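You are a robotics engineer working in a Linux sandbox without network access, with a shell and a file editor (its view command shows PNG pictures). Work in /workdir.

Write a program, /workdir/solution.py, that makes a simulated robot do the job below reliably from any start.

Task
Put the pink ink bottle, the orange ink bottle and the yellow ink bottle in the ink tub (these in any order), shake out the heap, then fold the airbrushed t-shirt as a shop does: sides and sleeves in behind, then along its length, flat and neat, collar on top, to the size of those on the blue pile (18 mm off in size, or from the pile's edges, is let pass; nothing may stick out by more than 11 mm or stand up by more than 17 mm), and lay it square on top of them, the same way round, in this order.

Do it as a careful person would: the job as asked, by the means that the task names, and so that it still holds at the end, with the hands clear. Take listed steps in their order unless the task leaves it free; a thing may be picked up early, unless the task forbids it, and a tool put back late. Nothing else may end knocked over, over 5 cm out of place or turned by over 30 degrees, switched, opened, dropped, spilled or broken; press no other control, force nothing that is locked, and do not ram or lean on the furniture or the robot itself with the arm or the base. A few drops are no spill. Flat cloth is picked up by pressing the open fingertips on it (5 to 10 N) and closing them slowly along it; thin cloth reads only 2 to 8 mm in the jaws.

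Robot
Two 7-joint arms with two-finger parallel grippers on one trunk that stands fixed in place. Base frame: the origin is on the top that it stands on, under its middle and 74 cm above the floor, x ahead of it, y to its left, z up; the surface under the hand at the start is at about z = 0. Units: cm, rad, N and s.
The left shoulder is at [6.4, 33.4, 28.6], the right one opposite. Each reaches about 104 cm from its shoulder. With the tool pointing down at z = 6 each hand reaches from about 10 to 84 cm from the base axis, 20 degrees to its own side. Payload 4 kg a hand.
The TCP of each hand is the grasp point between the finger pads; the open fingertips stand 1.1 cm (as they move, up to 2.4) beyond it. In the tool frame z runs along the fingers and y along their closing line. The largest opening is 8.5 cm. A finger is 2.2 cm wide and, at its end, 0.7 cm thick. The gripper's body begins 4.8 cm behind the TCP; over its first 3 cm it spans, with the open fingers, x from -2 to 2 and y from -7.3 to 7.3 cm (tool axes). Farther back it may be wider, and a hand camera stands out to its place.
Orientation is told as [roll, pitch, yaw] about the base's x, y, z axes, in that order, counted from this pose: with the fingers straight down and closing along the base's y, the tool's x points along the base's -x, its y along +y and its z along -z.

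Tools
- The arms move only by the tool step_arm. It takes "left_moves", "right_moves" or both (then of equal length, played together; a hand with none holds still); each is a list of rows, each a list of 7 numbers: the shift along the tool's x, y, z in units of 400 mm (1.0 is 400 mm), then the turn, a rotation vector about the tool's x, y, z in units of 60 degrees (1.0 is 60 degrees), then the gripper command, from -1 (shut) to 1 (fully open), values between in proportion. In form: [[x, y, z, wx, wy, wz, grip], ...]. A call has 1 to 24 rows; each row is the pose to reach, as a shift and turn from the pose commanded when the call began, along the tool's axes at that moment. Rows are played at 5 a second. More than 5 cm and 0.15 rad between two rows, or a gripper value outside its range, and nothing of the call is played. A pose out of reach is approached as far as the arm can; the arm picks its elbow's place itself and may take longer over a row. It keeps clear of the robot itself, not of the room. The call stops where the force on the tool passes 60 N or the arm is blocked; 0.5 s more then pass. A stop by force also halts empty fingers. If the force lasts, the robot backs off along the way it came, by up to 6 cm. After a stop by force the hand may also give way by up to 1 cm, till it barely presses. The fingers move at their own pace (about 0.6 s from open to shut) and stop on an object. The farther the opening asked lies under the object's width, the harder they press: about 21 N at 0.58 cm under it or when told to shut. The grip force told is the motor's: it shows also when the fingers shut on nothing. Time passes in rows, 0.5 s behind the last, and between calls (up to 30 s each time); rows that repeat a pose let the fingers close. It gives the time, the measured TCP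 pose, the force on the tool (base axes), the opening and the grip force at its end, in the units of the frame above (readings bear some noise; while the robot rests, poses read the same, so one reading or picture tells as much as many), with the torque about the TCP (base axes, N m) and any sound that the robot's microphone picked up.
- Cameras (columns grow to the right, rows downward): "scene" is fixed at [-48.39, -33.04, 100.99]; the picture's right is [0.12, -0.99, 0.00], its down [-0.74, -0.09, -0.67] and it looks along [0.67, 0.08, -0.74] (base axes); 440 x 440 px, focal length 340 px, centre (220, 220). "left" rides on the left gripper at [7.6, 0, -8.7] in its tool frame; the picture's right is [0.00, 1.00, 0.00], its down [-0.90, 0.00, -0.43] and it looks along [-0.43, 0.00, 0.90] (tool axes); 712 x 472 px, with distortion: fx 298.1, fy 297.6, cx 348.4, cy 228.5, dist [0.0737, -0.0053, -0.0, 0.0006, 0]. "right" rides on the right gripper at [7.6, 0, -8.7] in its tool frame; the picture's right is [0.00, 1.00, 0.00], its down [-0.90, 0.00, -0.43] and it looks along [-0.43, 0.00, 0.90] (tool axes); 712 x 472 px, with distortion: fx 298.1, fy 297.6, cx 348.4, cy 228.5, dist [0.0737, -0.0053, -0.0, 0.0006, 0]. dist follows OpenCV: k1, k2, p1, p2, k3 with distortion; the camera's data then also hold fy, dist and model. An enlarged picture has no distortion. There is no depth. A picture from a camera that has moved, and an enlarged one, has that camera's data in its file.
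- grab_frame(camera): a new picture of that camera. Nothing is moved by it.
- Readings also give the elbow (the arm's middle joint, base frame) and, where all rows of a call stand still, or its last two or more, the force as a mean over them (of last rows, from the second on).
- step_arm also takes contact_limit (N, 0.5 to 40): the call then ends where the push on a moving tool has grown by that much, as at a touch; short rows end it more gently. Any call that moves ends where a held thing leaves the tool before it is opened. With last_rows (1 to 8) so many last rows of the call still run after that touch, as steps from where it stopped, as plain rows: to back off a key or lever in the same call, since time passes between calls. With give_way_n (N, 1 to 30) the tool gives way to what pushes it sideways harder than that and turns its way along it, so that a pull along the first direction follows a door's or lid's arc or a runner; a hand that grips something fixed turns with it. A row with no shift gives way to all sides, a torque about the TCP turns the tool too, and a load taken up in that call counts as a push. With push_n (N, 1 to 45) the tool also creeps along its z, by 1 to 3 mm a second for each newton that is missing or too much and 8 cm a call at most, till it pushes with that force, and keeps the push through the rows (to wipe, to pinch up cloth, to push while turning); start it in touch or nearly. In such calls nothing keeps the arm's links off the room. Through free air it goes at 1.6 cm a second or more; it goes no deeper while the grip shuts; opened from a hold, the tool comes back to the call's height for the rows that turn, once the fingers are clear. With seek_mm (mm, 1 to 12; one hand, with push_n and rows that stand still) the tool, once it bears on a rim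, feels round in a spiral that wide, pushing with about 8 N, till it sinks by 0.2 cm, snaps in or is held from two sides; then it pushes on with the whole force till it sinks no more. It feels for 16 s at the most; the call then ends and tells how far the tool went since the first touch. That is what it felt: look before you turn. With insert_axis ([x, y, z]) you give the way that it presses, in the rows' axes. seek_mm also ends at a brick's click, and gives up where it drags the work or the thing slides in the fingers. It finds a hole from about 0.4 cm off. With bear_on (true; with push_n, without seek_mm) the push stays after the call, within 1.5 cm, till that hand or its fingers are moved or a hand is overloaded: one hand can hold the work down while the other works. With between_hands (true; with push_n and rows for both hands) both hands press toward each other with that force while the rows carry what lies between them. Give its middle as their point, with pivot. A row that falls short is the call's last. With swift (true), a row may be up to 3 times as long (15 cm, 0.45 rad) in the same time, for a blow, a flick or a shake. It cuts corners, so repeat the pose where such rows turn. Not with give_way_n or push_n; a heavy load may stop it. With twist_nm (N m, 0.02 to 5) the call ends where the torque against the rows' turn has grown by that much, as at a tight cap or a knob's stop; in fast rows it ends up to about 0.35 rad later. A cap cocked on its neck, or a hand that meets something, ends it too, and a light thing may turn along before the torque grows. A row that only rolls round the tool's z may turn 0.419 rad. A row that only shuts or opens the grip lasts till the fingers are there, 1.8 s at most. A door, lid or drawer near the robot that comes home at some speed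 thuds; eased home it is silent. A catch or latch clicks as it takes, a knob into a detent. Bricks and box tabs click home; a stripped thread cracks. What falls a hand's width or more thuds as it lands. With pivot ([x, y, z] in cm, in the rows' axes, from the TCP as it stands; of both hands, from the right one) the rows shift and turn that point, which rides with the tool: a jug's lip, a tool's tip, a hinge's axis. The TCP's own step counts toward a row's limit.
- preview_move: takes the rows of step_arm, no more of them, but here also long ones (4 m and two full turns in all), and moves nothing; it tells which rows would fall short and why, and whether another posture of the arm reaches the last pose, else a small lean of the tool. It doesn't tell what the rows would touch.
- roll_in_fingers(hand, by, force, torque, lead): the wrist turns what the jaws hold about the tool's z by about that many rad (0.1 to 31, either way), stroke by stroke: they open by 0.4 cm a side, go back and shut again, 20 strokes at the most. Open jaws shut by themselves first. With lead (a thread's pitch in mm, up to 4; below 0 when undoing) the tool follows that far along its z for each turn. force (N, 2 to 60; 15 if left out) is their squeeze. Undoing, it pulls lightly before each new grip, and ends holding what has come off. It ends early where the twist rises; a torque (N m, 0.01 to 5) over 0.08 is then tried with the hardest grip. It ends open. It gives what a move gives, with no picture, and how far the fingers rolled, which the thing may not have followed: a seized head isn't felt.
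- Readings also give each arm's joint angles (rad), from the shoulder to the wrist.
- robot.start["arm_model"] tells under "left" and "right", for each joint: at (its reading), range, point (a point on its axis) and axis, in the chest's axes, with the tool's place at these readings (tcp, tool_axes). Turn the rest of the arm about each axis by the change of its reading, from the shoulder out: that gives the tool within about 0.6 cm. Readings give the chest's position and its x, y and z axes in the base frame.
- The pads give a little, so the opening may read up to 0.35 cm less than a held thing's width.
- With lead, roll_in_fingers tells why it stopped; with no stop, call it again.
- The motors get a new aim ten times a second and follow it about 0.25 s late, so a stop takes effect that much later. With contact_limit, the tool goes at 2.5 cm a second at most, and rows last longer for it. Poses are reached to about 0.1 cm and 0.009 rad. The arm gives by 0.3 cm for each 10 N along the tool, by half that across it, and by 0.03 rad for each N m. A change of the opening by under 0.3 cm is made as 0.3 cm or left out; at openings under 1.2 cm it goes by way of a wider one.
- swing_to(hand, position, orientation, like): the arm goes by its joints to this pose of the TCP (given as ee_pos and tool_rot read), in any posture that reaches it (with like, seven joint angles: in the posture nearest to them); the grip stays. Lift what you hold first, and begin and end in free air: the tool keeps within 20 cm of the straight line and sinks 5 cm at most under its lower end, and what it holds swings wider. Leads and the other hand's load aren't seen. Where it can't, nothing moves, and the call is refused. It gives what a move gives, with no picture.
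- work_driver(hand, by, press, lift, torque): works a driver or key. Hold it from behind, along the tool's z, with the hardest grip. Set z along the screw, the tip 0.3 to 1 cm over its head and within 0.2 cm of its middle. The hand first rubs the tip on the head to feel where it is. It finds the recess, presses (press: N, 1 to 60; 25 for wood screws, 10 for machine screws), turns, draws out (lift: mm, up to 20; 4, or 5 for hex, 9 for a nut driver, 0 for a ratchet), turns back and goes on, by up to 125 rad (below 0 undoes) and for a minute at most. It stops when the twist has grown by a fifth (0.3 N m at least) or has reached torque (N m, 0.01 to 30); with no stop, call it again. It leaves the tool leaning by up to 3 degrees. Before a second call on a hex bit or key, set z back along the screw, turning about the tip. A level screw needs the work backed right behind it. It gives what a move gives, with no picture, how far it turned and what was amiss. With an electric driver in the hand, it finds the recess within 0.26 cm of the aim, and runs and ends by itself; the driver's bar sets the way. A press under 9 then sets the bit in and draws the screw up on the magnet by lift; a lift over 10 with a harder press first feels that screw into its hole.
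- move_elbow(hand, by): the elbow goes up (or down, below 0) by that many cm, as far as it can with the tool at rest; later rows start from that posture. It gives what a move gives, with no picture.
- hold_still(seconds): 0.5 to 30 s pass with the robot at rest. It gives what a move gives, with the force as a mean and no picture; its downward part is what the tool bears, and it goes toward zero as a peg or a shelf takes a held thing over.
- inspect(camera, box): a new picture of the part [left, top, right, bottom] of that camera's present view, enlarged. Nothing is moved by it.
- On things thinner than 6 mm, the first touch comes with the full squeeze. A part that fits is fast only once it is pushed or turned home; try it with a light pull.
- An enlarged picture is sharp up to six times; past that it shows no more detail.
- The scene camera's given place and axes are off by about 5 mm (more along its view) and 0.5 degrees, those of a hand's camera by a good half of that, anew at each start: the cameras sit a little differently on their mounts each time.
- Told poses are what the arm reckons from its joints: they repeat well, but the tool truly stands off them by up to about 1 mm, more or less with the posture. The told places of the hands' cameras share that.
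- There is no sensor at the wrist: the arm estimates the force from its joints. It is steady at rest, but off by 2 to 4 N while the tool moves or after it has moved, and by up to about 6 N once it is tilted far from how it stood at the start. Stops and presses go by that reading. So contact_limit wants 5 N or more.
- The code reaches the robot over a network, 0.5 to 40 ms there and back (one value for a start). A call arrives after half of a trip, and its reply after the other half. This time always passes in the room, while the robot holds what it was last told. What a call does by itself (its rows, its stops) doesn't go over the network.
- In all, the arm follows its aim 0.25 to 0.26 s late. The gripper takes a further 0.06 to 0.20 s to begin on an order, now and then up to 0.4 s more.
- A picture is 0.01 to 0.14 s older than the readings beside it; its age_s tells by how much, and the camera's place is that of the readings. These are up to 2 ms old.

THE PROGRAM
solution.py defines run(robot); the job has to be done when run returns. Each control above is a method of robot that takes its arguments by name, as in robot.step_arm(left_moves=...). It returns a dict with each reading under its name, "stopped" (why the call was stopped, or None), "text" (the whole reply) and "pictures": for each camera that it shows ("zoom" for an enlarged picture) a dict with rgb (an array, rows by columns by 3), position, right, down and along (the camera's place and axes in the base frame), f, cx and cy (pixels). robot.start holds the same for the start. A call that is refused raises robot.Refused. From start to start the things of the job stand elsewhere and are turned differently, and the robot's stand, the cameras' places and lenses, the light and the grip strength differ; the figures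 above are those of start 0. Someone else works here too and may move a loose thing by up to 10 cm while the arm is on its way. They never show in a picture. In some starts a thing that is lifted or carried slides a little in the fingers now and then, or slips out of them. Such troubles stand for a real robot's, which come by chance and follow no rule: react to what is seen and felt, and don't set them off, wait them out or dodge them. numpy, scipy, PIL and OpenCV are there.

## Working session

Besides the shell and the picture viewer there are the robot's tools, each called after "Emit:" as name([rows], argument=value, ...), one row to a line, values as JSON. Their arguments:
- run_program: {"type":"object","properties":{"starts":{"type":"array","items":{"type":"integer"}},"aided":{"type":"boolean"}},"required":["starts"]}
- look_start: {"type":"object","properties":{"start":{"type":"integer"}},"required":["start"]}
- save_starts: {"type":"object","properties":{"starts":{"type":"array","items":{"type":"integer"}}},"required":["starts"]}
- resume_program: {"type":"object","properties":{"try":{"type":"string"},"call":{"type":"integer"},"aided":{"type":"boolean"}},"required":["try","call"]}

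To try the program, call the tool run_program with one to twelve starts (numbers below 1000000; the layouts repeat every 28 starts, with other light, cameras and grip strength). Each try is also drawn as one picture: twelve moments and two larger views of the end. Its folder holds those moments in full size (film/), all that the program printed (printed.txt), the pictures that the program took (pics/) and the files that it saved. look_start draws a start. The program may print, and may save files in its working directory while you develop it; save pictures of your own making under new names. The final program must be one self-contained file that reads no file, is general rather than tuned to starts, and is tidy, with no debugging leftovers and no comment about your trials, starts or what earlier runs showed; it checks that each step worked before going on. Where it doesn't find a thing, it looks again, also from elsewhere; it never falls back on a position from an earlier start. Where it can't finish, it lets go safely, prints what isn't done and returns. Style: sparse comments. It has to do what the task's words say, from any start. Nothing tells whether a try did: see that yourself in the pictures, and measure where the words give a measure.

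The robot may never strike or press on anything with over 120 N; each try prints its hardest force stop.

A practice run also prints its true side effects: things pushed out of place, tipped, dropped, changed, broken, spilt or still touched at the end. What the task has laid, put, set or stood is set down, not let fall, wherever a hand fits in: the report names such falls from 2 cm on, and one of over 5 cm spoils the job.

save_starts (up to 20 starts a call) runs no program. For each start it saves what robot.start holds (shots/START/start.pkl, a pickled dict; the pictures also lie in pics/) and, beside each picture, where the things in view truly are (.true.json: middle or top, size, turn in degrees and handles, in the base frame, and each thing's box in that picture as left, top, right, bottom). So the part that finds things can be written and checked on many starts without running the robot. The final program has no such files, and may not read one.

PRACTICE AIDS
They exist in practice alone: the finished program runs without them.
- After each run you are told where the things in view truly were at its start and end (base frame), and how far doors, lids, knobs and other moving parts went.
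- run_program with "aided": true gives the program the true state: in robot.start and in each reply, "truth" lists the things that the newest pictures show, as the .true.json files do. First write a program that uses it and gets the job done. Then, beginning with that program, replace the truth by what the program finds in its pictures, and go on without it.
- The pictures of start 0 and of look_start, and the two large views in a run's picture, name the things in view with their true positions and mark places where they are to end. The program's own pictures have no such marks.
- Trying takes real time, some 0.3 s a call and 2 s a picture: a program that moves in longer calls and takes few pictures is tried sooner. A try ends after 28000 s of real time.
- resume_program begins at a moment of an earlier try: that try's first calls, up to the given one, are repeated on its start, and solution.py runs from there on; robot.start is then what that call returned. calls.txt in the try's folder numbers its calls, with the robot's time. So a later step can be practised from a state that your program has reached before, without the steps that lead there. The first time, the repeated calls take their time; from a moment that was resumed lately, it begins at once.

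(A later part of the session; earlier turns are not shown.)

Emit:
run_program(starts=[4,32,60,88,116,144,172,200,228,256,284,312], aided=true)

```text
start 4: the program ran to its end; ended at 112 s after 52 calls; force stops 0; side effects: none; picture: runs/030_start4/film.png
truly, at the start (base frame, cm): pink ink bottle middle [10.2, -19.2, 5.0], turned -94.0 degrees; ink tub inside top [17.8, -4.9, 0.4], turned -108.0 degrees; orange ink bottle middle [17.2, -23.9, 5.0], turned -76.0 degrees; yellow ink bottle middle [26.5, -18.2, 5.0], turned -95.0 degrees; airbrushed t-shirt middle [55.2, -78.5, 3.2], its own corners (two of the hem, then the upper outer ends) [[60.1, -82.3, 0.2], [54.9, -76.8, 0.1], [54.9, -67.3, 0.8], [61.4, -74.2, 1.3]], the middle of its top edge [54.9, -66.4, 0.4], 19% lying open; polishing cloth middle [59.2, -15.0, 2.0], its own corners [[59.3, -16.1, 0.1], [63.7, -5.9, 0.1], [61.5, -7.0, 3.8], [50.2, -28.0, 0.1]], 29% lying open; folded t-shirt middle [21.6, -80.4, 3.1], turned -88.0 degrees; folded t-shirt middle [22.6, -79.8, 1.0], turned -90.0 degrees
truly, at the end (base frame, cm): pink ink bottle middle [10.2, -19.2, 5.0], turned -94.0 degrees; ink tub inside top [17.8, -4.9, 0.4], turned -108.0 degrees; orange ink bottle middle [17.2, -23.9, 5.0], turned -76.0 degrees; yellow ink bottle middle [26.5, -18.2, 5.0], turned -95.0 degrees; airbrushed t-shirt middle [54.8, -78.7, 3.0], its own corners (two of the hem, then the upper outer ends) [[60.1, -82.3, 0.2], [54.9, -76.8, 0.1], [54.7, -67.2, 0.6], [61.4, -74.3, 1.3]], the middle of its top edge [54.0, -66.1, 0.4], 20% lying open; folded t-shirt middle [21.6, -80.4, 3.1], turned -92.0 degrees; folded t-shirt middle [22.5, -80.3, 1.0], turned -94.0 degrees; polishing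 cloth middle [59.2, -15.0, 2.0], its own corners [[59.3, -16.1, 0.1], [63.7, -5.9, 0.1], [61.5, -7.0, 3.8], [50.2, -28.0, 0.1]], 29% lying open

start 32: the program ran to its end; ended at 165 s after 78 calls; force stops 0; side effects: none; picture: runs/030_start32/film.png
truly, at the start (base frame, cm): pink ink bottle middle [10.2, -19.2, 5.0], turned -94.0 degrees; ink tub inside top [17.8, -4.9, 0.4], turned -108.0 degrees; orange ink bottle middle [17.2, -23.9, 5.0], turned -76.0 degrees; yellow ink bottle middle [26.5, -18.2, 5.0], turned -95.0 degrees; airbrushed t-shirt middle [55.2, -78.5, 3.2], its own corners (two of the hem, then the upper outer ends) [[60.1, -82.3, 0.2], [54.9, -76.8, 0.1], [54.9, -67.3, 0.8], [61.4, -74.2, 1.3]], the middle of its top edge [54.9, -66.4, 0.4], 19% lying open; polishing cloth middle [59.2, -15.0, 2.0], its own corners [[59.3, -16.1, 0.1], [63.7, -5.9, 0.1], [61.5, -7.0, 3.8], [50.2, -28.0, 0.1]], 29% lying open; folded t-shirt middle [21.6, -80.4, 3.1], turned -88.0 degrees; folded t-shirt middle [22.6, -79.8, 1.0], turned -90.0 degrees
truly, at the end (base frame, cm): pink ink bottle middle [10.2, -19.2, 5.0], turned -94.0 degrees; ink tub inside top [17.8, -4.9, 0.4], turned -108.0 degrees; orange ink bottle middle [17.2, -23.9, 5.0], turned -76.0 degrees; yellow ink bottle middle [26.5, -18.2, 5.0], turned -95.0 degrees; airbrushed t-shirt middle [44.2, -77.2, 2.6], its own corners (two of the hem, then the upper outer ends) [[49.7, -79.8, 0.2], [41.9, -74.6, 0.2], [42.6, -65.4, 0.5], [51.1, -72.1, 1.4]], the middle of its top edge [42.5, -64.2, 0.2], 21% lying open; folded t-shirt middle [22.4, -80.0, 3.1], turned -92.0 degrees; folded t-shirt middle [22.3, -80.9, 1.0], turned -92.0 degrees; polishing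 cloth middle [59.2, -15.0, 2.0], its own corners [[59.3, -16.1, 0.1], [63.7, -5.9, 0.1], [61.5, -7.0, 3.8], [50.2, -28.0, 0.1]], 29% lying open

start 60: the program ran to its end; ended at 163 s after 78 calls; force stops 0; side effects: ts pile was pushed out of place; picture: runs/030_start60/film.png
truly, at the start (base frame, cm): pink ink bottle middle [10.2, -19.2, 5.0], turned -94.0 degrees; ink tub inside top [17.8, -4.9, 0.4], turned -108.0 degrees; orange ink bottle middle [17.2, -23.9, 5.0], turned -76.0 degrees; yellow ink bottle middle [26.5, -18.2, 5.0], turned -95.0 degrees; airbrushed t-shirt middle [55.2, -78.5, 3.2], its own corners (two of the hem, then the upper outer ends) [[60.1, -82.3, 0.2], [54.9, -76.8, 0.1], [54.9, -67.3, 0.8], [61.4, -74.2, 1.3]], the middle of its top edge [54.9, -66.4, 0.4], 19% lying open; folded t-shirt middle [21.6, -80.4, 3.1], turned -88.0 degrees; polishing cloth middle [59.2, -15.0, 2.0], its own corners [[59.3, -16.1, 0.1], [63.7, -5.9, 0.1], [61.5, -7.0, 3.8], [50.2, -28.0, 0.1]], 29% lying open; folded t-shirt middle [22.6, -79.8, 1.0], turned -90.0 degrees
truly, at the end (base frame, cm): pink ink bottle middle [10.2, -19.2, 5.0], turned -94.0 degrees; ink tub inside top [17.8, -4.9, 0.4], turned -108.0 degrees; orange ink bottle middle [17.2, -23.9, 5.0], turned -76.0 degrees; yellow ink bottle middle [26.5, -18.2, 5.0], turned -95.0 degrees; airbrushed t-shirt middle [55.3, -78.5, 3.2], its own corners (two of the hem, then the upper outer ends) [[60.1, -82.3, 0.2], [54.9, -76.8, 0.1], [54.9, -67.3, 0.8], [61.4, -74.2, 1.3]], the middle of its top edge [54.9, -66.4, 0.4], 19% lying open; folded t-shirt middle [32.9, -79.2, 3.1], turned -93.0 degrees; folded t-shirt middle [33.1, -80.1, 1.0], turned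 -95.0 degrees; polishing cloth middle [59.2, -15.0, 2.0], its own corners [[59.3, -16.1, 0.1], [63.7, -5.9, 0.1], [61.5, -7.0, 3.8], [50.2, -28.0, 0.1]], 29% lying open
error GiveUp('the pile is not back in its place')

start 88: the program ran to its end; ended at 103 s after 44 calls; force stops 0; side effects: none; picture: runs/030_start88/film.png
truly, at the start (base frame, cm): pink ink bottle middle [10.2, -19.2, 5.0], turned -94.0 degrees; ink tub inside top [17.8, -4.9, 0.4], turned -108.0 degrees; orange ink bottle middle [17.2, -23.9, 5.0], turned -76.0 degrees; yellow ink bottle middle [26.5, -18.2, 5.0], turned -95.0 degrees; airbrushed t-shirt middle [55.2, -78.5, 3.2], its own corners (two of the hem, then the upper outer ends) [[60.1, -82.3, 0.2], [54.9, -76.8, 0.1], [54.9, -67.3, 0.8], [61.4, -74.2, 1.3]], the middle of its top edge [54.9, -66.4, 0.4], 19% lying open; polishing cloth middle [59.2, -15.0, 2.0], its own corners [[59.3, -16.1, 0.1], [63.7, -5.9, 0.1], [61.5, -7.0, 3.8], [50.2, -28.0, 0.1]], 29% lying open; folded t-shirt middle [21.6, -80.4, 3.1], turned -88.0 degrees; folded t-shirt middle [22.6, -79.8, 1.0], turned -90.0 degrees
truly, at the end (base frame, cm): pink ink bottle middle [10.2, -19.2, 5.0], turned -94.0 degrees; ink tub inside top [17.8, -4.9, 0.4], turned -108.0 degrees; orange ink bottle middle [17.2, -23.9, 5.0], turned -76.0 degrees; yellow ink bottle middle [26.5, -18.2, 5.0], turned -95.0 degrees; airbrushed t-shirt middle [49.8, -77.7, 2.6], its own corners (two of the hem, then the upper outer ends) [[54.0, -81.3, 0.2], [42.3, -73.9, 0.2], [54.9, -67.0, 0.7], [59.0, -75.3, 1.5]], the middle of its top edge [54.5, -65.4, 0.3], 23% lying open; folded t-shirt middle [21.0, -80.8, 3.1], turned -90.0 degrees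; folded t-shirt middle [21.8, -80.7, 1.0], turned -92.0 degrees; polishing cloth middle [59.2, -15.0, 2.0], its own corners [[59.3, -16.1, 0.1], [63.7, -5.9, 0.1], [61.5, -7.0, 3.8], [50.2, -28.0, 0.1]], 29% lying open

start 116: the program ran to its end; ended at 104 s after 44 calls; force stops 0; side effects: none; picture: runs/030_start116/film.png
truly, at the start (base frame, cm): pink ink bottle middle [10.2, -19.2, 5.0], turned -94.0 degrees; ink tub inside top [17.8, -4.9, 0.4], turned -108.0 degrees; orange ink bottle middle [17.2, -23.9, 5.0], turned -76.0 degrees; yellow ink bottle middle [26.5, -18.2, 5.0], turned -95.0 degrees; airbrushed t-shirt middle [55.2, -78.5, 3.2], its own corners (two of the hem, then the upper outer ends) [[60.1, -82.3, 0.2], [54.9, -76.8, 0.1], [54.9, -67.3, 0.8], [61.4, -74.2, 1.3]], the middle of its top edge [54.9, -66.4, 0.4], 19% lying open; polishing cloth middle [59.2, -15.0, 2.0], its own corners [[59.3, -16.1, 0.1], [63.7, -5.9, 0.1], [61.5, -7.0, 3.8], [50.2, -28.0, 0.1]], 29% lying open
truly, at the end (base frame, cm): pink ink bottle middle [10.2, -19.2, 5.0], turned -94.0 degrees; ink tub inside top [17.8, -4.9, 0.4], turned -108.0 degrees; orange ink bottle middle [17.2, -23.9, 5.0], turned -76.0 degrees; yellow ink bottle middle [26.5, -18.2, 5.0], turned -95.0 degrees; airbrushed t-shirt middle [45.5, -76.0, 2.9], its own corners (two of the hem, then the upper outer ends) [[51.5, -78.1, 0.2], [44.1, -74.2, 0.2], [42.0, -65.3, 0.8], [52.3, -70.1, 1.3]], the middle of its top edge [42.0, -63.7, 0.2], 21% lying open; folded t-shirt middle [21.3, -80.0, 3.1], turned -90.0 degrees; folded t-shirt middle [22.0, -80.0, 1.0], turned -91.0 degrees; polishing cloth middle [59.2, -15.0, 2.0], its own corners [[59.3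, -16.1, 0.1], [63.7, -5.9, 0.1], [61.5, -7.0, 3.8], [50.2, -28.0, 0.1]], 29% lying open

start 144: the program ran to its end; ended at 100 s after 45 calls; force stops 0; side effects: none; picture: runs/030_start144/film.png
truly, at the start (base frame, cm): pink ink bottle middle [10.2, -19.2, 5.0], turned -94.0 degrees; ink tub inside top [17.8, -4.9, 0.4], turned -108.0 degrees; orange ink bottle middle [17.2, -23.9, 5.0], turned -76.0 degrees; yellow ink bottle middle [26.5, -18.2, 5.0], turned -95.0 degrees; airbrushed t-shirt middle [55.2, -78.5, 3.2], its own corners (two of the hem, then the upper outer ends) [[60.1, -82.3, 0.2], [54.9, -76.8, 0.1], [54.9, -67.3, 0.8], [61.4, -74.2, 1.3]], the middle of its top edge [54.9, -66.4, 0.4], 19% lying open; folded t-shirt middle [21.6, -80.4, 3.1], turned -88.0 degrees; polishing cloth middle [59.2, -15.0, 2.0], its own corners [[59.3, -16.1, 0.1], [63.7, -5.9, 0.1], [61.5, -7.0, 3.8], [50.2, -28.0, 0.1]], 29% lying open; folded t-shirt middle [22.6, -79.8, 1.0], turned -90.0 degrees
truly, at the end (base frame, cm): pink ink bottle middle [10.2, -19.2, 5.0], turned -94.0 degrees; ink tub inside top [17.8, -4.9, 0.4], turned -108.0 degrees; orange ink bottle middle [17.2, -23.9, 5.0], turned -76.0 degrees; yellow ink bottle middle [26.5, -18.2, 5.0], turned -95.0 degrees; airbrushed t-shirt middle [55.1, -78.6, 3.1], its own corners (two of the hem, then the upper outer ends) [[60.1, -82.3, 0.2], [54.7, -76.7, 0.1], [54.9, -67.3, 0.8], [61.4, -74.2, 1.3]], the middle of its top edge [54.9, -66.4, 0.4], 19% lying open; folded t-shirt middle [21.0, -79.7, 3.1], turned -90.0 degrees; folded t-shirt middle [21.9, -79.7, 1.0], turned -92.0 degrees; polishing cloth middle [59.2, -15.0, 2.0], its own corners [[59.3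, -16.1, 0.1], [63.7, -5.9, 0.1], [61.5, -7.0, 3.8], [50.2, -28.0, 0.1]], 29% lying open

start 172: the program ran to its end; ended at 103 s after 44 calls; force stops 0; side effects: none; picture: runs/030_start172/film.png
truly, at the start (base frame, cm): pink ink bottle middle [10.2, -19.2, 5.0], turned -94.0 degrees; ink tub inside top [17.8, -4.9, 0.4], turned -108.0 degrees; orange ink bottle middle [17.2, -23.9, 5.0], turned -76.0 degrees; yellow ink bottle middle [26.5, -18.2, 5.0], turned -95.0 degrees; airbrushed t-shirt middle [55.2, -78.5, 3.2], its own corners (two of the hem, then the upper outer ends) [[60.1, -82.3, 0.2], [54.9, -76.8, 0.1], [54.9, -67.3, 0.8], [61.4, -74.2, 1.3]], the middle of its top edge [54.9, -66.4, 0.4], 19% lying open; polishing cloth middle [59.2, -15.0, 2.0], its own corners [[59.3, -16.1, 0.1], [63.7, -5.9, 0.1], [61.5, -7.0, 3.8], [50.2, -28.0, 0.1]], 29% lying open; folded t-shirt middle [21.6, -80.4, 3.1], turned -88.0 degrees; ink tub middle [17.8, -4.9, 2.3], turned -108.0 degrees; folded t-shirt middle [22.6, -79.8, 1.0], turned -90.0 degrees
truly, at the end (base frame, cm): pink ink bottle middle [10.2, -19.2, 5.0], turned -94.0 degrees; ink tub inside top [17.8, -4.9, 0.4], turned -108.0 degrees; orange ink bottle middle [17.2, -23.9, 5.0], turned -76.0 degrees; yellow ink bottle middle [26.5, -18.2, 5.0], turned -95.0 degrees; airbrushed t-shirt middle [47.5, -76.9, 2.7], its own corners (two of the hem, then the upper outer ends) [[50.9, -80.3, 0.2], [44.3, -73.9, 0.1], [54.2, -67.1, 0.9], [56.3, -75.4, 1.5]], the middle of its top edge [53.1, -64.8, 0.4], 21% lying open; folded t-shirt middle [21.5, -80.8, 3.1], turned -88.0 degrees; folded t-shirt middle [22.1, -80.8, 1.0], turned -90.0 degrees; polishing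 cloth middle [59.2, -15.0, 2.0], its own corners [[59.3, -16.1, 0.1], [63.7, -5.9, 0.1], [61.5, -7.0, 3.8], [50.2, -28.0, 0.1]], 29% lying open; ink tub middle [17.8, -4.9, 2.3], turned -108.0 degrees

start 200: the program ran to its end; ended at 55 s after 17 calls; force stops 0; side effects: ts pile was pushed out of place; picture: runs/030_start200/film.png
truly, at the start (base frame, cm): pink ink bottle middle [10.2, -19.2, 5.0], turned -94.0 degrees; ink tub inside top [17.8, -4.9, 0.4], turned -108.0 degrees; orange ink bottle middle [17.2, -23.9, 5.0], turned -76.0 degrees; yellow ink bottle middle [26.5, -18.2, 5.0], turned -95.0 degrees; airbrushed t-shirt middle [55.2, -78.5, 3.2], its own corners (two of the hem, then the upper outer ends) [[60.1, -82.3, 0.2], [54.9, -76.8, 0.1], [54.9, -67.3, 0.8], [61.4, -74.2, 1.3]], the middle of its top edge [54.9, -66.4, 0.4], 19% lying open; polishing cloth middle [59.2, -15.0, 2.0], its own corners [[59.3, -16.1, 0.1], [63.7, -5.9, 0.1], [61.5, -7.0, 3.8], [50.2, -28.0, 0.1]], 29% lying open
truly, at the end (base frame, cm): pink ink bottle middle [10.2, -19.2, 5.0], turned -94.0 degrees; ink tub inside top [17.8, -4.9, 0.4], turned -108.0 degrees; orange ink bottle middle [17.2, -23.9, 5.0], turned -76.0 degrees; yellow ink bottle middle [26.5, -18.2, 5.0], turned -95.0 degrees; airbrushed t-shirt middle [55.2, -78.5, 3.2], its own corners (two of the hem, then the upper outer ends) [[60.1, -82.3, 0.2], [54.9, -76.8, 0.1], [54.9, -67.3, 0.8], [61.4, -74.2, 1.3]], the middle of its top edge [54.9, -66.4, 0.4], 19% lying open; folded t-shirt middle [31.9, -48.7, 3.1], turned -100.0 degrees; folded t-shirt middle [32.3, -50.2, 1.0], turned -101.0 degrees; polishing cloth middle [59.2, -15.0, 2.0], its own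 corners [[59.3, -16.1, 0.1], [63.7, -5.9, 0.1], [61.5, -7.0, 3.8], [50.2, -28.0, 0.1]], 29% lying open
Looking at the pile again: the pile cannot be pushed back
error AttributeError("'NoneType' object has no attribute 'outline'")

start 228: the program ran to its end; ended at 54 s after 18 calls; force stops 0; side effects: ts pile was pushed out of place; picture: runs/030_start228/film.png
truly, at the start (base frame, cm): pink ink bottle middle [10.2, -19.2, 5.0], turned -94.0 degrees; ink tub inside top [17.8, -4.9, 0.4], turned -108.0 degrees; orange ink bottle middle [17.2, -23.9, 5.0], turned -76.0 degrees; yellow ink bottle middle [26.5, -18.2, 5.0], turned -95.0 degrees; airbrushed t-shirt middle [55.2, -78.5, 3.2], its own corners (two of the hem, then the upper outer ends) [[60.1, -82.3, 0.2], [54.9, -76.8, 0.1], [54.9, -67.3, 0.8], [61.4, -74.2, 1.3]], the middle of its top edge [54.9, -66.4, 0.4], 19% lying open; polishing cloth middle [59.2, -15.0, 2.0], its own corners [[59.3, -16.1, 0.1], [63.7, -5.9, 0.1], [61.5, -7.0, 3.8], [50.2, -28.0, 0.1]], 29% lying open; folded t-shirt middle [21.6, -80.4, 3.1], turned -88.0 degrees; folded t-shirt middle [22.6, -79.8, 1.0], turned -90.0 degrees; ink tub middle [17.8, -4.9, 2.3], turned -108.0 degrees
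truly, at the end (base frame, cm): pink ink bottle middle [10.2, -19.2, 5.0], turned -94.0 degrees; ink tub inside top [17.8, -4.9, 0.4], turned -108.0 degrees; orange ink bottle middle [17.2, -23.9, 5.0], turned -76.0 degrees; yellow ink bottle middle [26.5, -18.2, 5.0], turned -95.0 degrees; airbrushed t-shirt middle [55.2, -78.5, 3.2], its own corners (two of the hem, then the upper outer ends) [[60.1, -82.3, 0.2], [54.9, -76.8, 0.1], [54.9, -67.3, 0.8], [61.4, -74.2, 1.3]], the middle of its top edge [54.9, -66.4, 0.4], 19% lying open; polishing cloth middle [59.2, -15.0, 2.0], its own corners [[59.3, -16.1, 0.1], [63.7, -5.9, 0.1], [61.5, -7.0, 3.8], [50.2, -28.0, 0.1]], 29% lying open; folded t-shirt middle [31.5, -49.3, 3.1], turned -99.0 degrees; folded t-shirt middle [32.4, -49.8, 1.0], turned -101.0 degrees; ink tub middle [17.8, -4.9, 2.3], turned -108.0 degrees
Looking at the pile again: the pile cannot be pushed back
error AttributeError("'NoneType' object has no attribute 'outline'")

start 256: the program ran to its end; ended at 118 s after 50 calls; force stops 0; side effects: none; picture: runs/030_start256/film.png
truly, at the start (base frame, cm): pink ink bottle middle [10.2, -19.1, 5.0], turned -94.0 degrees; ink tub inside top [17.8, -4.9, 0.4], turned -108.0 degrees; orange ink bottle middle [17.2, -23.9, 5.0], turned -76.0 degrees; yellow ink bottle middle [26.5, -18.2, 5.0], turned -95.0 degrees; airbrushed t-shirt middle [55.3, -78.5, 3.2], its own corners (two of the hem, then the upper outer ends) [[60.1, -82.3, 0.2], [54.9, -76.8, 0.1], [54.9, -67.3, 0.8], [61.4, -74.1, 1.3]], the middle of its top edge [55.0, -66.3, 0.4], 19% lying open; polishing cloth middle [59.2, -15.0, 2.0], its own corners [[59.3, -16.1, 0.1], [63.7, -5.9, 0.1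], [61.5, -7.0, 3.8], [50.2, -28.0, 0.1]], 29% lying open
truly, at the end (base frame, cm): pink ink bottle middle [10.2, -19.1, 5.0], turned -94.0 degrees; ink tub inside top [17.8, -4.9, 0.4], turned -108.0 degrees; orange ink bottle middle [17.2, -23.9, 5.0], turned -76.0 degrees; yellow ink bottle middle [26.5, -18.2, 5.0], turned -95.0 degrees; airbrushed t-shirt middle [49.4, -77.3, 2.7], its own corners (two of the hem, then the upper outer ends) [[53.4, -80.9, 0.2], [43.0, -73.0, 0.2], [54.7, -66.9, 0.8], [58.3, -75.1, 1.5]], the middle of its top edge [54.2, -65.2, 0.3], 22% lying open; folded t-shirt middle [20.9, -80.5, 3.1], turned -90.0 degrees; folded t-shirt middle [21.7, -80.5, 1.0], turned -92.0 degrees; polishing cloth middle [59.2, -15.0, 2.0], its own corners [[59.3, -16.1, 0.1], [63.7, -5.9, 0.1], [61.5, -7.0, 3.8], [50.2, -28.0, 0.1]], 29% lying open

start 284: the program ran to its end; ended at 100 s after 44 calls; force stops 0; side effects: none; picture: runs/030_start284/film.png
truly, at the start (base frame, cm): pink ink bottle middle [10.2, -19.2, 5.0], turned -94.0 degrees; ink tub inside top [17.8, -4.9, 0.4], turned -108.0 degrees; orange ink bottle middle [17.2, -23.9, 5.0], turned -76.0 degrees; yellow ink bottle middle [26.5, -18.2, 5.0], turned -95.0 degrees; airbrushed t-shirt middle [55.2, -78.5, 3.2], its own corners (two of the hem, then the upper outer ends) [[60.1, -82.3, 0.2], [54.9, -76.8, 0.1], [54.9, -67.3, 0.8], [61.4, -74.2, 1.3]], the middle of its top edge [54.9, -66.4, 0.4], 19% lying open; folded t-shirt middle [21.6, -80.4, 3.1], turned -88.0 degrees; polishing cloth middle [59.2, -15.0, 2.0], its own corners [[59.3, -16.1, 0.1], [63.7, -5.9, 0.1], [61.5, -7.0, 3.8], [50.2, -28.0, 0.1]], 29% lying open; folded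 t-shirt middle [22.6, -79.8, 1.0], turned -90.0 degrees
truly, at the end (base frame, cm): pink ink bottle middle [10.2, -19.2, 5.0], turned -94.0 degrees; ink tub inside top [17.8, -4.9, 0.4], turned -108.0 degrees; orange ink bottle middle [17.2, -23.9, 5.0], turned -76.0 degrees; yellow ink bottle middle [26.5, -18.2, 5.0], turned -95.0 degrees; airbrushed t-shirt middle [47.1, -77.0, 2.7], its own corners (two of the hem, then the upper outer ends) [[50.7, -80.3, 0.2], [43.0, -74.1, 0.2], [53.3, -66.9, 0.8], [55.8, -75.2, 1.5]], the middle of its top edge [52.7, -64.7, 0.6], 21% lying open; folded t-shirt middle [21.9, -80.3, 3.1], turned -89.0 degrees; folded t-shirt middle [22.1, -80.7, 1.0], turned -90.0 degrees; polishing cloth middle [59.2, -15.0, 2.0], its own corners [[59.3, -16.1, 0.1], [63.7, -5.9, 0.1], [61.5, -7.0, 3.8], [50.2, -28.0, 0.1]], 29% lying open

start 312: the program ran to its end; ended at 99 s after 45 calls; force stops 0; side effects: none; picture: runs/030_start312/film.png
truly, at the start (base frame, cm): pink ink bottle middle [10.2, -19.2, 5.0], turned -94.0 degrees; ink tub inside top [17.8, -4.9, 0.4], turned -108.0 degrees; orange ink bottle middle [17.2, -23.9, 5.0], turned -76.0 degrees; yellow ink bottle middle [26.5, -18.2, 5.0], turned -95.0 degrees; airbrushed t-shirt middle [55.2, -78.5, 3.2], its own corners (two of the hem, then the upper outer ends) [[60.1, -82.3, 0.2], [54.9, -76.8, 0.1], [54.9, -67.3, 0.8], [61.4, -74.2, 1.3]], the middle of its top edge [54.9, -66.4, 0.4], 19% lying open; polishing cloth middle [59.2, -15.0, 2.0], its own corners [[59.3, -16.1, 0.1], [63.7, -5.9, 0.1], [61.5, -7.0, 3.8], [50.2, -28.0, 0.1]], 29% lying open
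truly, at the end (base frame, cm): pink ink bottle middle [10.2, -19.2, 5.0], turned -94.0 degrees; ink tub inside top [17.8, -4.9, 0.4], turned -108.0 degrees; orange ink bottle middle [17.2, -23.9, 5.0], turned -76.0 degrees; yellow ink bottle middle [26.5, -18.2, 5.0], turned -95.0 degrees; airbrushed t-shirt middle [48.2, -77.3, 2.7], its own corners (two of the hem, then the upper outer ends) [[51.6, -80.7, 0.2], [43.7, -73.8, 0.2], [54.6, -67.2, 0.8], [57.1, -75.7, 1.5]], the middle of its top edge [53.5, -64.9, 0.4], 22% lying open; folded t-shirt middle [21.2, -80.6, 3.1], turned -90.0 degrees; folded t-shirt middle [21.8, -80.5, 1.0], turned -91.0 degrees; polishing cloth middle [59.2, -15.0, 2.0], its own corners [[59.3, -16.1, 0.1], [63.7, -5.9, 0.1], [61.5, -7.0, 3.8], [50.2, -28.0, 0.1]], 29% lying open
```

```bash
cd /workdir/runs; for s in 4 32 60 88 116 144 172 256 284 312; do echo == $s $(grep PARAMS 030_start$s/log.txt); sed -n '/ push /,$p' 030_start$s/log.txt | grep -v "grab\|unplanned\|PLACED\|swin" | awk '/push/{print; next} /PILE/{print; next} /PRINT/{print; next} /\|r \[[^]]*, [12]\.[0-9]*\]/{print}' | cut -c1-190 | head -13; done
```

```text
== 4 ## PARAMS 0.7 0.4 1.6 [ 21.37 -80.39 0. ]
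## R=197 call 17 push [  0.01 -30.25] right [ 31.84 -32.35   2.06  -1.57   0.    -0.4    8.5 ]
[19 t=59.8 R=205] step 7  |r [31.82, -36.21, 2.01] F[0.4, 2.7, -0.3] w8.53 e[28, -18, 61] 
[20 t=61.8 R=210] step 7  |r [31.83, -45.34, 2.21] F[-0.9, 5.3, 7.5] w8.56 e[32, -22, 60] 
[21 t=63.7 R=214] step 7  |r [31.91, -54.55, 2.19] F[0.9, 3.7, 2.7] w8.59 e[35, -29, 59] 
[22 t=65.6 R=227] step 7  |r [31.88, -63.75, 2.17] F[0.6, 3.5, 3.4] w8.65 e[35, -38, 59] 
[23 t=66.4 R=233] step 1  |r [31.91, -65.07, 2.11] F[0.6, 2.8, 1.3] w8.59 e[34, -40, 59] 
## PILE 26 [ 32.9  -76.91  -0.03] [22.76 20.73] 0.83 [([33.1, -76.7, 3.1], -90.0, [21.5, 24.4, 2.1]), ([34.0, -76.6, 1.0], -92.0, [21.5, 24.4, 2.1])]
## R=244 call 26 push [-4.61 -0.  ] right [ 48.5  -76.9    2.06   0.    -0.4   -0.     8.5 ]
[28 t=76.3 R=262] step 7  |r [44.37, -76.89, 2.26] F[1.8, 1.1, 5.0] w8.53 e[32, -62, 44] 
[29 t=77.3 R=273] step 2  |r [41.67, -76.88, 2.5] F[4.4, 0.2, 8.0] w8.59 e[31, -62, 47] 
## PILE 32 [ 28.03 -76.92  -0.02] [22.75 20.55] 0.88 [([28.2, -76.8, 3.1], -90.0, [21.5, 24.4, 2.1]), ([29.1, -76.6, 1.0], -92.0, [21.5, 24.4, 2.1])]
## R=294 call 32 push [ 0.   -3.46] right [ 28.03 -62.44   2.06  -1.57   0.    -0.4    8.5 ]
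[35 t=89.5 R=304] step 7  |r [28.08, -66.07, 2.17] F[-0.9, 2.4, 1.5] w8.53 e[38, -38, 56] 
== 32 ## PARAMS 0.15 0.4 1.6 [ 21.87 -80.53 0. ]
## R=206 call 17 push [  0.01 -29.61] right [ 32.14 -31.57   1.51  -1.57   0.    -0.4    8.5 ]
[19 t=60.0 R=213] step 7  |r [32.13, -35.42, 1.42] F[-2.3, 2.2, 0.5] w8.51 e[28, -17, 60] 
[20 t=62.0 R=217] step 7  |r [32.07, -44.4, 1.42] F[-1.3, 2.2, 0.7] w8.51 e[32, -21, 59] 
[21 t=63.9 R=221] step 7  |r [32.03, -53.39, 1.43] F[-2.5, 2.0, -1.5] w8.51 e[36, -28, 58] 
[22 t=65.8 R=230] step 7  |r [32.08, -62.41, 1.43] F[-2.4, 2.0, -1.3] w8.51 e[36, -37, 58] 
[23 t=66.5 R=234] step 1  |r [32.11, -63.62, 1.43] F[-2.8, 1.3, 0.0] w8.51 e[36, -38, 58] 
## PILE 26 [ 32.67 -74.79   6.17] [22.69 20.51] 0.81 [([32.7, -74.6, 3.1], -95.0, [21.5, 24.4, 2.1]), ([33.1, -75.7, 1.0], -95.0, [21.5, 24.4, 2.1])]
## R=243 call 26 push [-4.32 -0.  ] right [ 49.01 -74.78   1.51  -3.14  -0.4   -0.     8.5 ]
[28 t=77.7 R=267] step 7  |r [45.27, -74.75, 1.86] F[3.5, 1.2, 5.5] w8.55 e[38, -55, 45] 
[29 t=78.6 R=278] step 2  |r [42.59, -74.77, 1.86] F[3.7, 1.6, 5.2] w8.55 e[37, -54, 47] 
## PILE 32 [ 29.09 -74.96   6.17] [22.64 20.6 ] 0.8 [([29.0, -74.4, 3.1], -95.0, [21.5, 24.4, 2.1]), ([29.2, -75.6, 1.0], -96.0, [21.5, 24.4, 2.1])]
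## R=301 call 32 push [ 0.   -5.57] right [ 29.09 -59.48   1.51  -1.57   0.    -0.4    8.5 ]
[34 t=88.0 R=308] step 7  |r [29.12, -61.93, 1.48] F[-2.0, 2.4, -0.3] w8.51 e[37, -36, 57] 
== 60 ## PARAMS 0.15 0.25 1.6 [ 21.87 -80.52 0. ]
## R=201 call 17 push [  0.03 -31.58] right [ 31.97 -32.61   1.44  -1.57   0.    -0.25   8.5 ]
[19 t=58.1 R=207] step 7  |r [31.99, -36.7, 1.37] F[-0.1, 1.2, 0.9] w8.52 e[29, -24, 62] 
[20 t=60.0 R=212] step 7  |r [32.03, -46.25, 1.44] F[-0.4, 3.2, -1.2] w8.52 e[31, -32, 62] 
[21 t=62.0 R=216] step 7  |r [32.04, -55.8, 1.34] F[-1.8, 1.3, -1.1] w8.52 e[30, -41, 62] 
[22 t=64.0 R=224] step 7  |r [32.02, -65.35, 1.37] F[0.2, 1.0, -1.0] w8.52 e[26, -50, 61] 
[23 t=64.8 R=228] step 1  |r [32.03, -66.69, 1.36] F[-2.7, 1.8, -1.0] w8.52 e[25, -52, 61] 
## PILE 26 [ 32.76 -77.78   6.21] [22.71 20.61] 0.82 [([33.0, -77.7, 3.1], -93.0, [21.5, 24.4, 2.1]), ([33.1, -78.5, 1.0], -95.0, [21.5, 24.4, 2.1])]
## R=237 call 26 push [ 0.   -2.72] right [ 32.75 -62.87   1.44  -1.57   0.    -0.25   8.5 ]
[28 t=76.2 R=244] step 7  |r [32.77, -66.04, 1.4] F[-0.4, 2.2, 0.1] w8.52 e[26, -50, 61] 
[29 t=77.1 R=250] step 2  |r [32.77, -68.09, 1.47] F[-0.7, 2.1, -1.8] w8.52 e[25, -52, 61] 
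## PILE 32 [ 32.74 -79.14   6.21] [22.7  20.82] 0.81 [([32.9, -79.1, 3.1], -93.0, [21.5, 24.4, 2.1]), ([33.1, -80.0, 1.0], -95.0, [21.5, 24.4, 2.1])]
## R=259 call 32 push [ 0.   -1.37] right [ 32.73 -64.11   1.44  -1.57   0.    -0.25   8.5 ]
[34 t=86.7 R=265] step 7  |r [32.76, -66.44, 1.41] F[0.2, 1.8, -1.2] w8.52 e[27, -50, 61] 
== 88 ## PARAMS 0.15 0.12 1.6 [ 21.49 -80.77 -0. ]
## R=200 call 17 push [ -0.04 -32.22] right [ 32.   -32.42   1.35  -1.57  -0.    -0.12   8.5 ]
[19 t=59.2 R=208] step 7  |r [31.93, -36.63, 1.27] F[-0.1, 3.4, 2.0] w8.51 e[30, -30, 63] 
[20 t=61.1 R=212] step 7  |r [31.9, -46.3, 1.3] F[-0.6, 0.2, 0.8] w8.51 e[29, -39, 63] 
[21 t=63.1 R=217] step 7  |r [31.96, -56.07, 1.28] F[-0.4, 2.4, 0.8] w8.51 e[26, -48, 62] 
[22 t=65.0 R=230] step 7  |r [32.02, -65.73, 1.27] F[0.7, 1.9, 2.1] w8.51 e[23, -54, 61] 
[23 t=65.7 R=236] step 1  |r [31.96, -67.12, 1.27] F[1.1, 3.3, 0.2] w8.51 e[22, -55, 61] 
## PILE 26 [ 32.78 -78.92   6.22] [22.97 20.81] 0.81 [([32.7, -78.7, 3.1], -93.0, [21.5, 24.4, 2.1]), ([33.7, -78.9, 1.0], -94.0, [21.5, 24.4, 2.1])]
## R=249 call 26 push [-0.   -1.86] right [ 32.8  -64.15   1.35  -1.57  -0.    -0.12   8.5 ]
[28 t=77.0 R=256] step 7  |r [32.77, -66.84, 1.32] F[-2.0, 1.7, -0.7] w8.51 e[24, -54, 61] 
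[29 t=77.9 R=262] step 2  |r [32.77, -68.55, 1.32] F[-0.3, 3.6, 1.5] w8.51 e[23, -55, 60] 
## PILE 32 [ 32.55 -80.43   6.21] [22.96 20.81] 0.81 [([32.7, -80.1, 3.1], -93.0, [21.5, 24.4, 2.1]), ([33.6, -80.3, 1.0], -95.0, [21.5, 24.4, 2.1])]
## R=274 call 32 push [-11.06   0.01] right [ 48.37 -80.45   1.35  -3.14  -0.12   0.     8.5 ]
[34 t=90.3 R=294] step 7  |r [44.32, -80.42, 1.44] F[1.1, 1.1, 2.1] w8.51 e[33, -59, 49] 
== 116 ## PARAMS 0.15 0.0 1.6 [ 21.74 -79.99 0.01]
## R=205 call 17 push [  0.37 -31.82] right [ 31.51 -32.23   1.25  -1.56   0.    -0.     8.5 ]
[19 t=59.7 R=211] step 7  |r [31.59, -36.36, 1.2] F[-0.5, -0.3, -0.3] w8.51 e[29, -36, 64] 
[20 t=61.6 R=215] step 7  |r [31.77, -45.95, 1.23] F[-0.4, 0.3, -0.8] w8.51 e[27, -45, 63] 
[21 t=63.6 R=219] step 7  |r [31.88, -55.62, 1.24] F[-1.6, 1.6, -0.5] w8.51 e[23, -51, 62] 
[22 t=65.5 R=231] step 7  |r [31.95, -65.22, 1.19] F[-1.2, 0.6, -0.3] w8.51 e[21, -56, 60] 
[23 t=66.2 R=237] step 1  |r [31.97, -66.57, 1.22] F[0.0, 0.0, 3.1] w8.51 e[20, -57, 60] 
## PILE 26 [ 32.58 -78.07  -0.06] [22.61 20.35] 0.8 [([33.1, -77.9, 3.1], -92.0, [21.5, 24.4, 2.1]), ([34.0, -78.2, 1.0], -94.0, [21.5, 24.4, 2.1])]
## R=247 call 26 push [ 0.02 -1.8 ] right [ 32.41 -63.66   1.25  -1.56   0.    -0.     8.5 ]
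[28 t=77.8 R=255] step 7  |r [32.52, -66.18, 1.25] F[-0.9, 0.8, -0.4] w8.51 e[21, -57, 60] 
[29 t=78.7 R=261] step 2  |r [32.51, -67.89, 1.26] F[0.5, 1.7, 0.1] w8.51 e[21, -58, 59] 
## PILE 32 [ 32.66 -79.03  -0.05] [22.68 20.46] 0.8 [([33.0, -79.3, 3.1], -92.0, [21.5, 24.4, 2.1]), ([33.9, -79.5, 1.0], -94.0, [21.5, 24.4, 2.1])]
## R=271 call 32 push [-10.93  -0.13] right [ 48.14 -78.86   1.25  -3.13  -0.    -0.     8.5 ]
[34 t=90.7 R=291] step 7  |r [44.27, -78.88, 1.28] F[3.0, -1.8, 2.2] w8.51 e[30, -59, 52] 
== 144 ## PARAMS 0.35 0.25 1.6 [ 21.37 -79.77 0. ]
## R=204 call 17 push [  0.01 -31.28] right [ 31.22 -32.28   1.64  -1.57   0.    -0.25   8.5 ]
[19 t=58.0 R=211] step 7  |r [31.18, -36.29, 1.66] F[0.0, 2.1, 0.7] w8.51 e[29, -23, 63] 
[20 t=60.0 R=216] step 7  |r [31.25, -45.83, 1.6] F[0.0, 1.9, 1.2] w8.51 e[31, -32, 62] 
[21 t=61.9 R=219] step 7  |r [31.24, -55.19, 1.58] F[-0.4, 1.5, -0.9] w8.51 e[30, -41, 62] 
[22 t=63.8 R=231] step 7  |r [31.19, -64.69, 1.49] F[0.4, 1.5, 0.4] w8.51 e[26, -50, 62] 
[23 t=64.6 R=238] step 1  |r [31.25, -66.04, 1.59] F[0.0, 1.7, 1.5] w8.51 e[25, -51, 61] 
## PILE 26 [ 32.3  -77.1   -0.06] [22.78 20.54] 0.8 [([32.6, -77.6, 3.1], -93.0, [21.5, 24.4, 2.1]), ([33.5, -77.9, 1.0], -95.0, [21.5, 24.4, 2.1])]
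## R=247 call 26 push [ 0.   -2.67] right [ 32.3  -62.4    1.64  -1.57   0.    -0.25   8.5 ]
[28 t=73.9 R=254] step 7  |r [32.34, -65.49, 1.58] F[-0.8, 1.7, 1.3] w8.51 e[28, -48, 61] 
[29 t=74.8 R=259] step 2  |r [32.31, -67.46, 1.62] F[-1.7, 1.7, 0.2] w8.51 e[27, -50, 61] 
## PILE 32 [ 31.92 -79.12   6.21] [23.32 20.71] 0.84 [([32.6, -79.0, 3.1], -93.0, [21.5, 24.4, 2.1]), ([33.5, -79.4, 1.0], -95.0, [21.5, 24.4, 2.1])]
## R=269 call 32 push [-10.54  -0.  ] right [ 48.12 -79.11   1.64  -3.14  -0.25  -0.     8.5 ]
[35 t=88.5 R=292] step 7  |r [44.15, -79.1, 1.61] F[1.8, 0.9, 0.2] w8.51 e[33, -60, 47] 
== 172 ## PARAMS 0.35 0.12 1.6 [ 21.85 -80.39 -0. ]
## R=199 call 17 push [ -0.01 -31.49] right [ 32.01 -32.88   1.55  -1.57  -0.    -0.12   8.5 ]
[19 t=57.8 R=206] step 7  |r [31.91, -36.96, 1.51] F[0.4, 0.8, 0.4] w8.51 e[29, -30, 64] 
[20 t=59.7 R=210] step 7  |r [32.01, -46.47, 1.53] F[0.0, 2.1, -1.2] w8.51 e[29, -39, 63] 
[21 t=61.6 R=215] step 7  |r [31.95, -55.99, 1.5] F[0.2, 2.2, 0.5] w8.51 e[26, -47, 63] 
[22 t=63.5 R=225] step 7  |r [31.98, -65.48, 1.51] F[0.1, 1.3, 0.4] w8.51 e[23, -54, 61] 
[23 t=64.3 R=231] step 1  |r [32.02, -66.88, 1.47] F[0.1, 1.3, 0.3] w8.51 e[22, -54, 61] 
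## PILE 26 [ 32.5  -78.49   6.21] [22.74 20.49] 0.81 [([32.4, -78.4, 3.1], -92.0, [21.5, 24.4, 2.1]), ([33.3, -78.7, 1.0], -95.0, [21.5, 24.4, 2.1])]
## R=240 call 26 push [-0.   -1.91] right [ 32.51 -63.83   1.55  -1.57  -0.    -0.12   8.5 ]
[28 t=75.7 R=247] step 7  |r [32.5, -66.48, 1.54] F[0.3, 1.4, 0.3] w8.51 e[24, -54, 61] 
[29 t=76.8 R=253] step 2  |r [32.53, -68.27, 1.53] F[0.7, 1.6, 0.3] w8.51 e[23, -54, 61] 
## PILE 32 [ 32.69 -79.97   6.21] [22.97 20.49] 0.82 [([32.4, -79.8, 3.1], -92.0, [21.5, 24.4, 2.1]), ([33.3, -80.2, 1.0], -95.0, [21.5, 24.4, 2.1])]
## R=260 call 32 push [-10.85   0.  ] right [ 48.5  -79.97   1.55  -3.14  -0.12   0.     8.5 ]
[34 t=89.0 R=284] step 7  |r [44.46, -79.95, 1.59] F[1.2, 0.6, 0.1] w8.51 e[33, -58, 49] 
== 256 ## PARAMS 0.15 0.25 0.8 [ 21.62 -80.51 0. ]
## R=208 call 17 push [  0.06 -31.87] right [ 32.03 -32.46   1.44  -1.57   0.    -0.25   8.5 ]
[19 t=64.4 R=214] step 7  |r [32.1, -33.93, 1.41] F[0.0, 2.3, 0.8] w8.51 e[28, -22, 62] 
[20 t=66.3 R=217] step 7  |r [32.09, -39.3, 1.38] F[-0.1, 2.7, 0.0] w8.51 e[30, -25, 62] 
[21 t=68.2 R=221] step 7  |r [32.07, -44.61, 1.47] F[0.4, 3.6, 1.8] w8.51 e[31, -30, 62] 
[22 t=70.2 R=224] step 7  |r [32.09, -50.03, 1.39] F[-0.3, 4.1, 0.3] w8.51 e[31, -35, 62] 
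[23 t=72.1 R=229] step 7  |r [32.06, -55.34, 1.44] F[1.1, 3.0, 1.8] w8.51 e[30, -41, 62] 
[24 t=74.1 R=239] step 7  |r [32.03, -60.65, 1.41] F[0.3, 3.3, 1.9] w8.51 e[28, -46, 62] 
[25 t=76.0 R=255] step 7  |r [32.13, -66.09, 1.43] F[0.0, 3.4, 1.8] w8.51 e[25, -51, 61] 
[26 t=76.8 R=262] step 1  |r [32.07, -66.79, 1.43] F[0.1, 2.3, 0.2] w8.51 e[25, -52, 61] 
## PILE 29 [ 32.72 -78.66  -0.06] [22.85 20.55] 0.81 [([32.7, -78.4, 3.1], -92.0, [21.5, 24.4, 2.1]), ([33.6, -78.7, 1.0], -95.0, [21.5, 24.4, 2.1])]
## R=272 call 29 push [ 0.   -1.83] right [ 32.69 -63.93   1.44  -1.57   0.    -0.25   8.5 ]
[31 t=88.2 R=280] step 7  |r [32.68, -64.81, 1.35] F[0.0, 0.5, 0.0] w8.51 e[27, -49, 61] 
[32 t=90.1 R=287] step 7  |r [32.74, -67.84, 1.39] F[0.0, 3.3, 0.2] w8.51 e[26, -52, 61] 
== 284 ## PARAMS 0.0 0.25 1.6 [ 21.82 -80.44 0.01]
## R=197 call 17 push [  0.25 -32.37] right [ 32.13 -32.07   1.29  -1.56   0.    -0.25   8.5 ]
[19 t=58.6 R=204] step 7  |r [32.06, -36.14, 1.33] F[0.9, 2.4, 1.5] w8.52 e[29, -23, 62] 
[20 t=60.5 R=208] step 7  |r [32.23, -45.9, 1.32] F[-0.5, 2.3, 3.7] w8.52 e[31, -32, 62] 
[21 t=62.4 R=212] step 7  |r [32.31, -55.62, 1.28] F[0.9, 3.6, 1.1] w8.52 e[30, -41, 62] 
[22 t=64.3 R=222] step 7  |r [32.45, -65.46, 1.3] F[1.1, 1.3, 2.8] w8.52 e[26, -51, 61] 
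[23 t=65.0 R=228] step 1  |r [32.45, -66.86, 1.32] F[-0.3, 2.7, 3.2] w8.52 e[25, -52, 61] 
## PILE 26 [ 33.56 -78.02  -0.04] [22.72 20.46] 0.82 [([33.4, -78.0, 3.1], -92.0, [21.5, 24.4, 2.1]), ([33.9, -78.8, 1.0], -94.0, [21.5, 24.4, 2.1])]
## R=239 call 26 push [ 0.02 -2.32] right [ 33.44 -63.44   1.29  -1.56   0.    -0.25   8.5 ]
[28 t=76.3 R=246] step 7  |r [33.54, -66.33, 1.28] F[0.7, -0.4, -0.1] w8.52 e[26, -51, 61] 
[29 t=77.3 R=253] step 2  |r [33.55, -68.29, 1.28] F[-1.4, 0.4, 0.9] w8.52 e[26, -52, 61] 
## PILE 32 [ 33.34 -79.59  -0.05] [22.56 20.58] 0.81 [([33.3, -79.5, 3.1], -92.0, [21.5, 24.4, 2.1]), ([33.9, -80.2, 1.0], -94.0, [21.5, 24.4, 2.1])]
## R=261 call 32 push [-11.53  -0.09] right [ 48.98 -79.47   1.29  -3.13  -0.25  -0.     8.5 ]
[34 t=88.7 R=285] step 7  |r [44.97, -79.45, 1.5] F[4.4, -1.1, 2.2] w8.61 e[31, -62, 46] 
== 312 ## PARAMS 0.15 -0.1 1.6 [ 21.86 -80.14 0. ]
## R=196 call 17 push [  0.02 -32.33] right [ 32.16 -32.05   1.15  -1.57  -0.     0.1    8.5 ]
[19 t=58.0 R=202] step 7  |r [32.19, -36.11, 1.24] F[-1.7, 5.6, 7.2] w8.53 e[29, -41, 63] 
[20 t=59.9 R=206] step 7  |r [32.23, -45.87, 1.23] F[-2.1, 6.1, 5.3] w8.53 e[26, -48, 63] 
[21 t=61.9 R=210] step 7  |r [32.29, -55.6, 1.25] F[-1.7, 4.9, 10.3] w8.56 e[23, -53, 62] 
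[22 t=63.8 R=224] step 7  |r [32.37, -65.28, 1.25] F[0.0, 8.2, 10.3] w8.56 e[22, -57, 59] 
[23 t=64.5 R=230] step 1  |r [32.31, -66.67, 1.24] F[-5.1, 6.1, 12.7] w8.56 e[22, -58, 59] 
## PILE 26 [ 32.96 -78.18  -0.05] [22.6  20.63] 0.81 [([33.2, -78.3, 3.1], -92.0, [21.5, 24.4, 2.1]), ([34.2, -78.3, 1.0], -94.0, [21.5, 24.4, 2.1])]
## R=239 call 26 push [ 0.   -1.95] right [ 32.95 -63.88   1.15  -1.57  -0.     0.1    8.5 ]
[28 t=72.7 R=245] step 7  |r [32.93, -66.57, 1.26] F[-2.4, 2.8, 3.2] w8.53 e[22, -58, 59] 
[29 t=73.6 R=250] step 2  |r [32.99, -68.22, 1.27] F[-1.4, 4.1, 5.5] w8.53 e[21, -58, 58] 
## PILE 32 [ 32.99 -79.63  -0.05] [22.68 20.59] 0.81 [([33.2, -79.8, 3.1], -92.0, [21.5, 24.4, 2.1]), ([34.2, -79.9, 1.0], -94.0, [21.5, 24.4, 2.1])]
## R=260 call 32 push [-11.13  -0.01] right [ 48.21 -79.62   1.15  -3.14   0.1    0.     8.5 ]
[35 t=86.6 R=283] step 7  |r [44.43, -79.6, 1.38] F[1.5, 3.2, 6.9] w8.61 e[27, -61, 53] 
```

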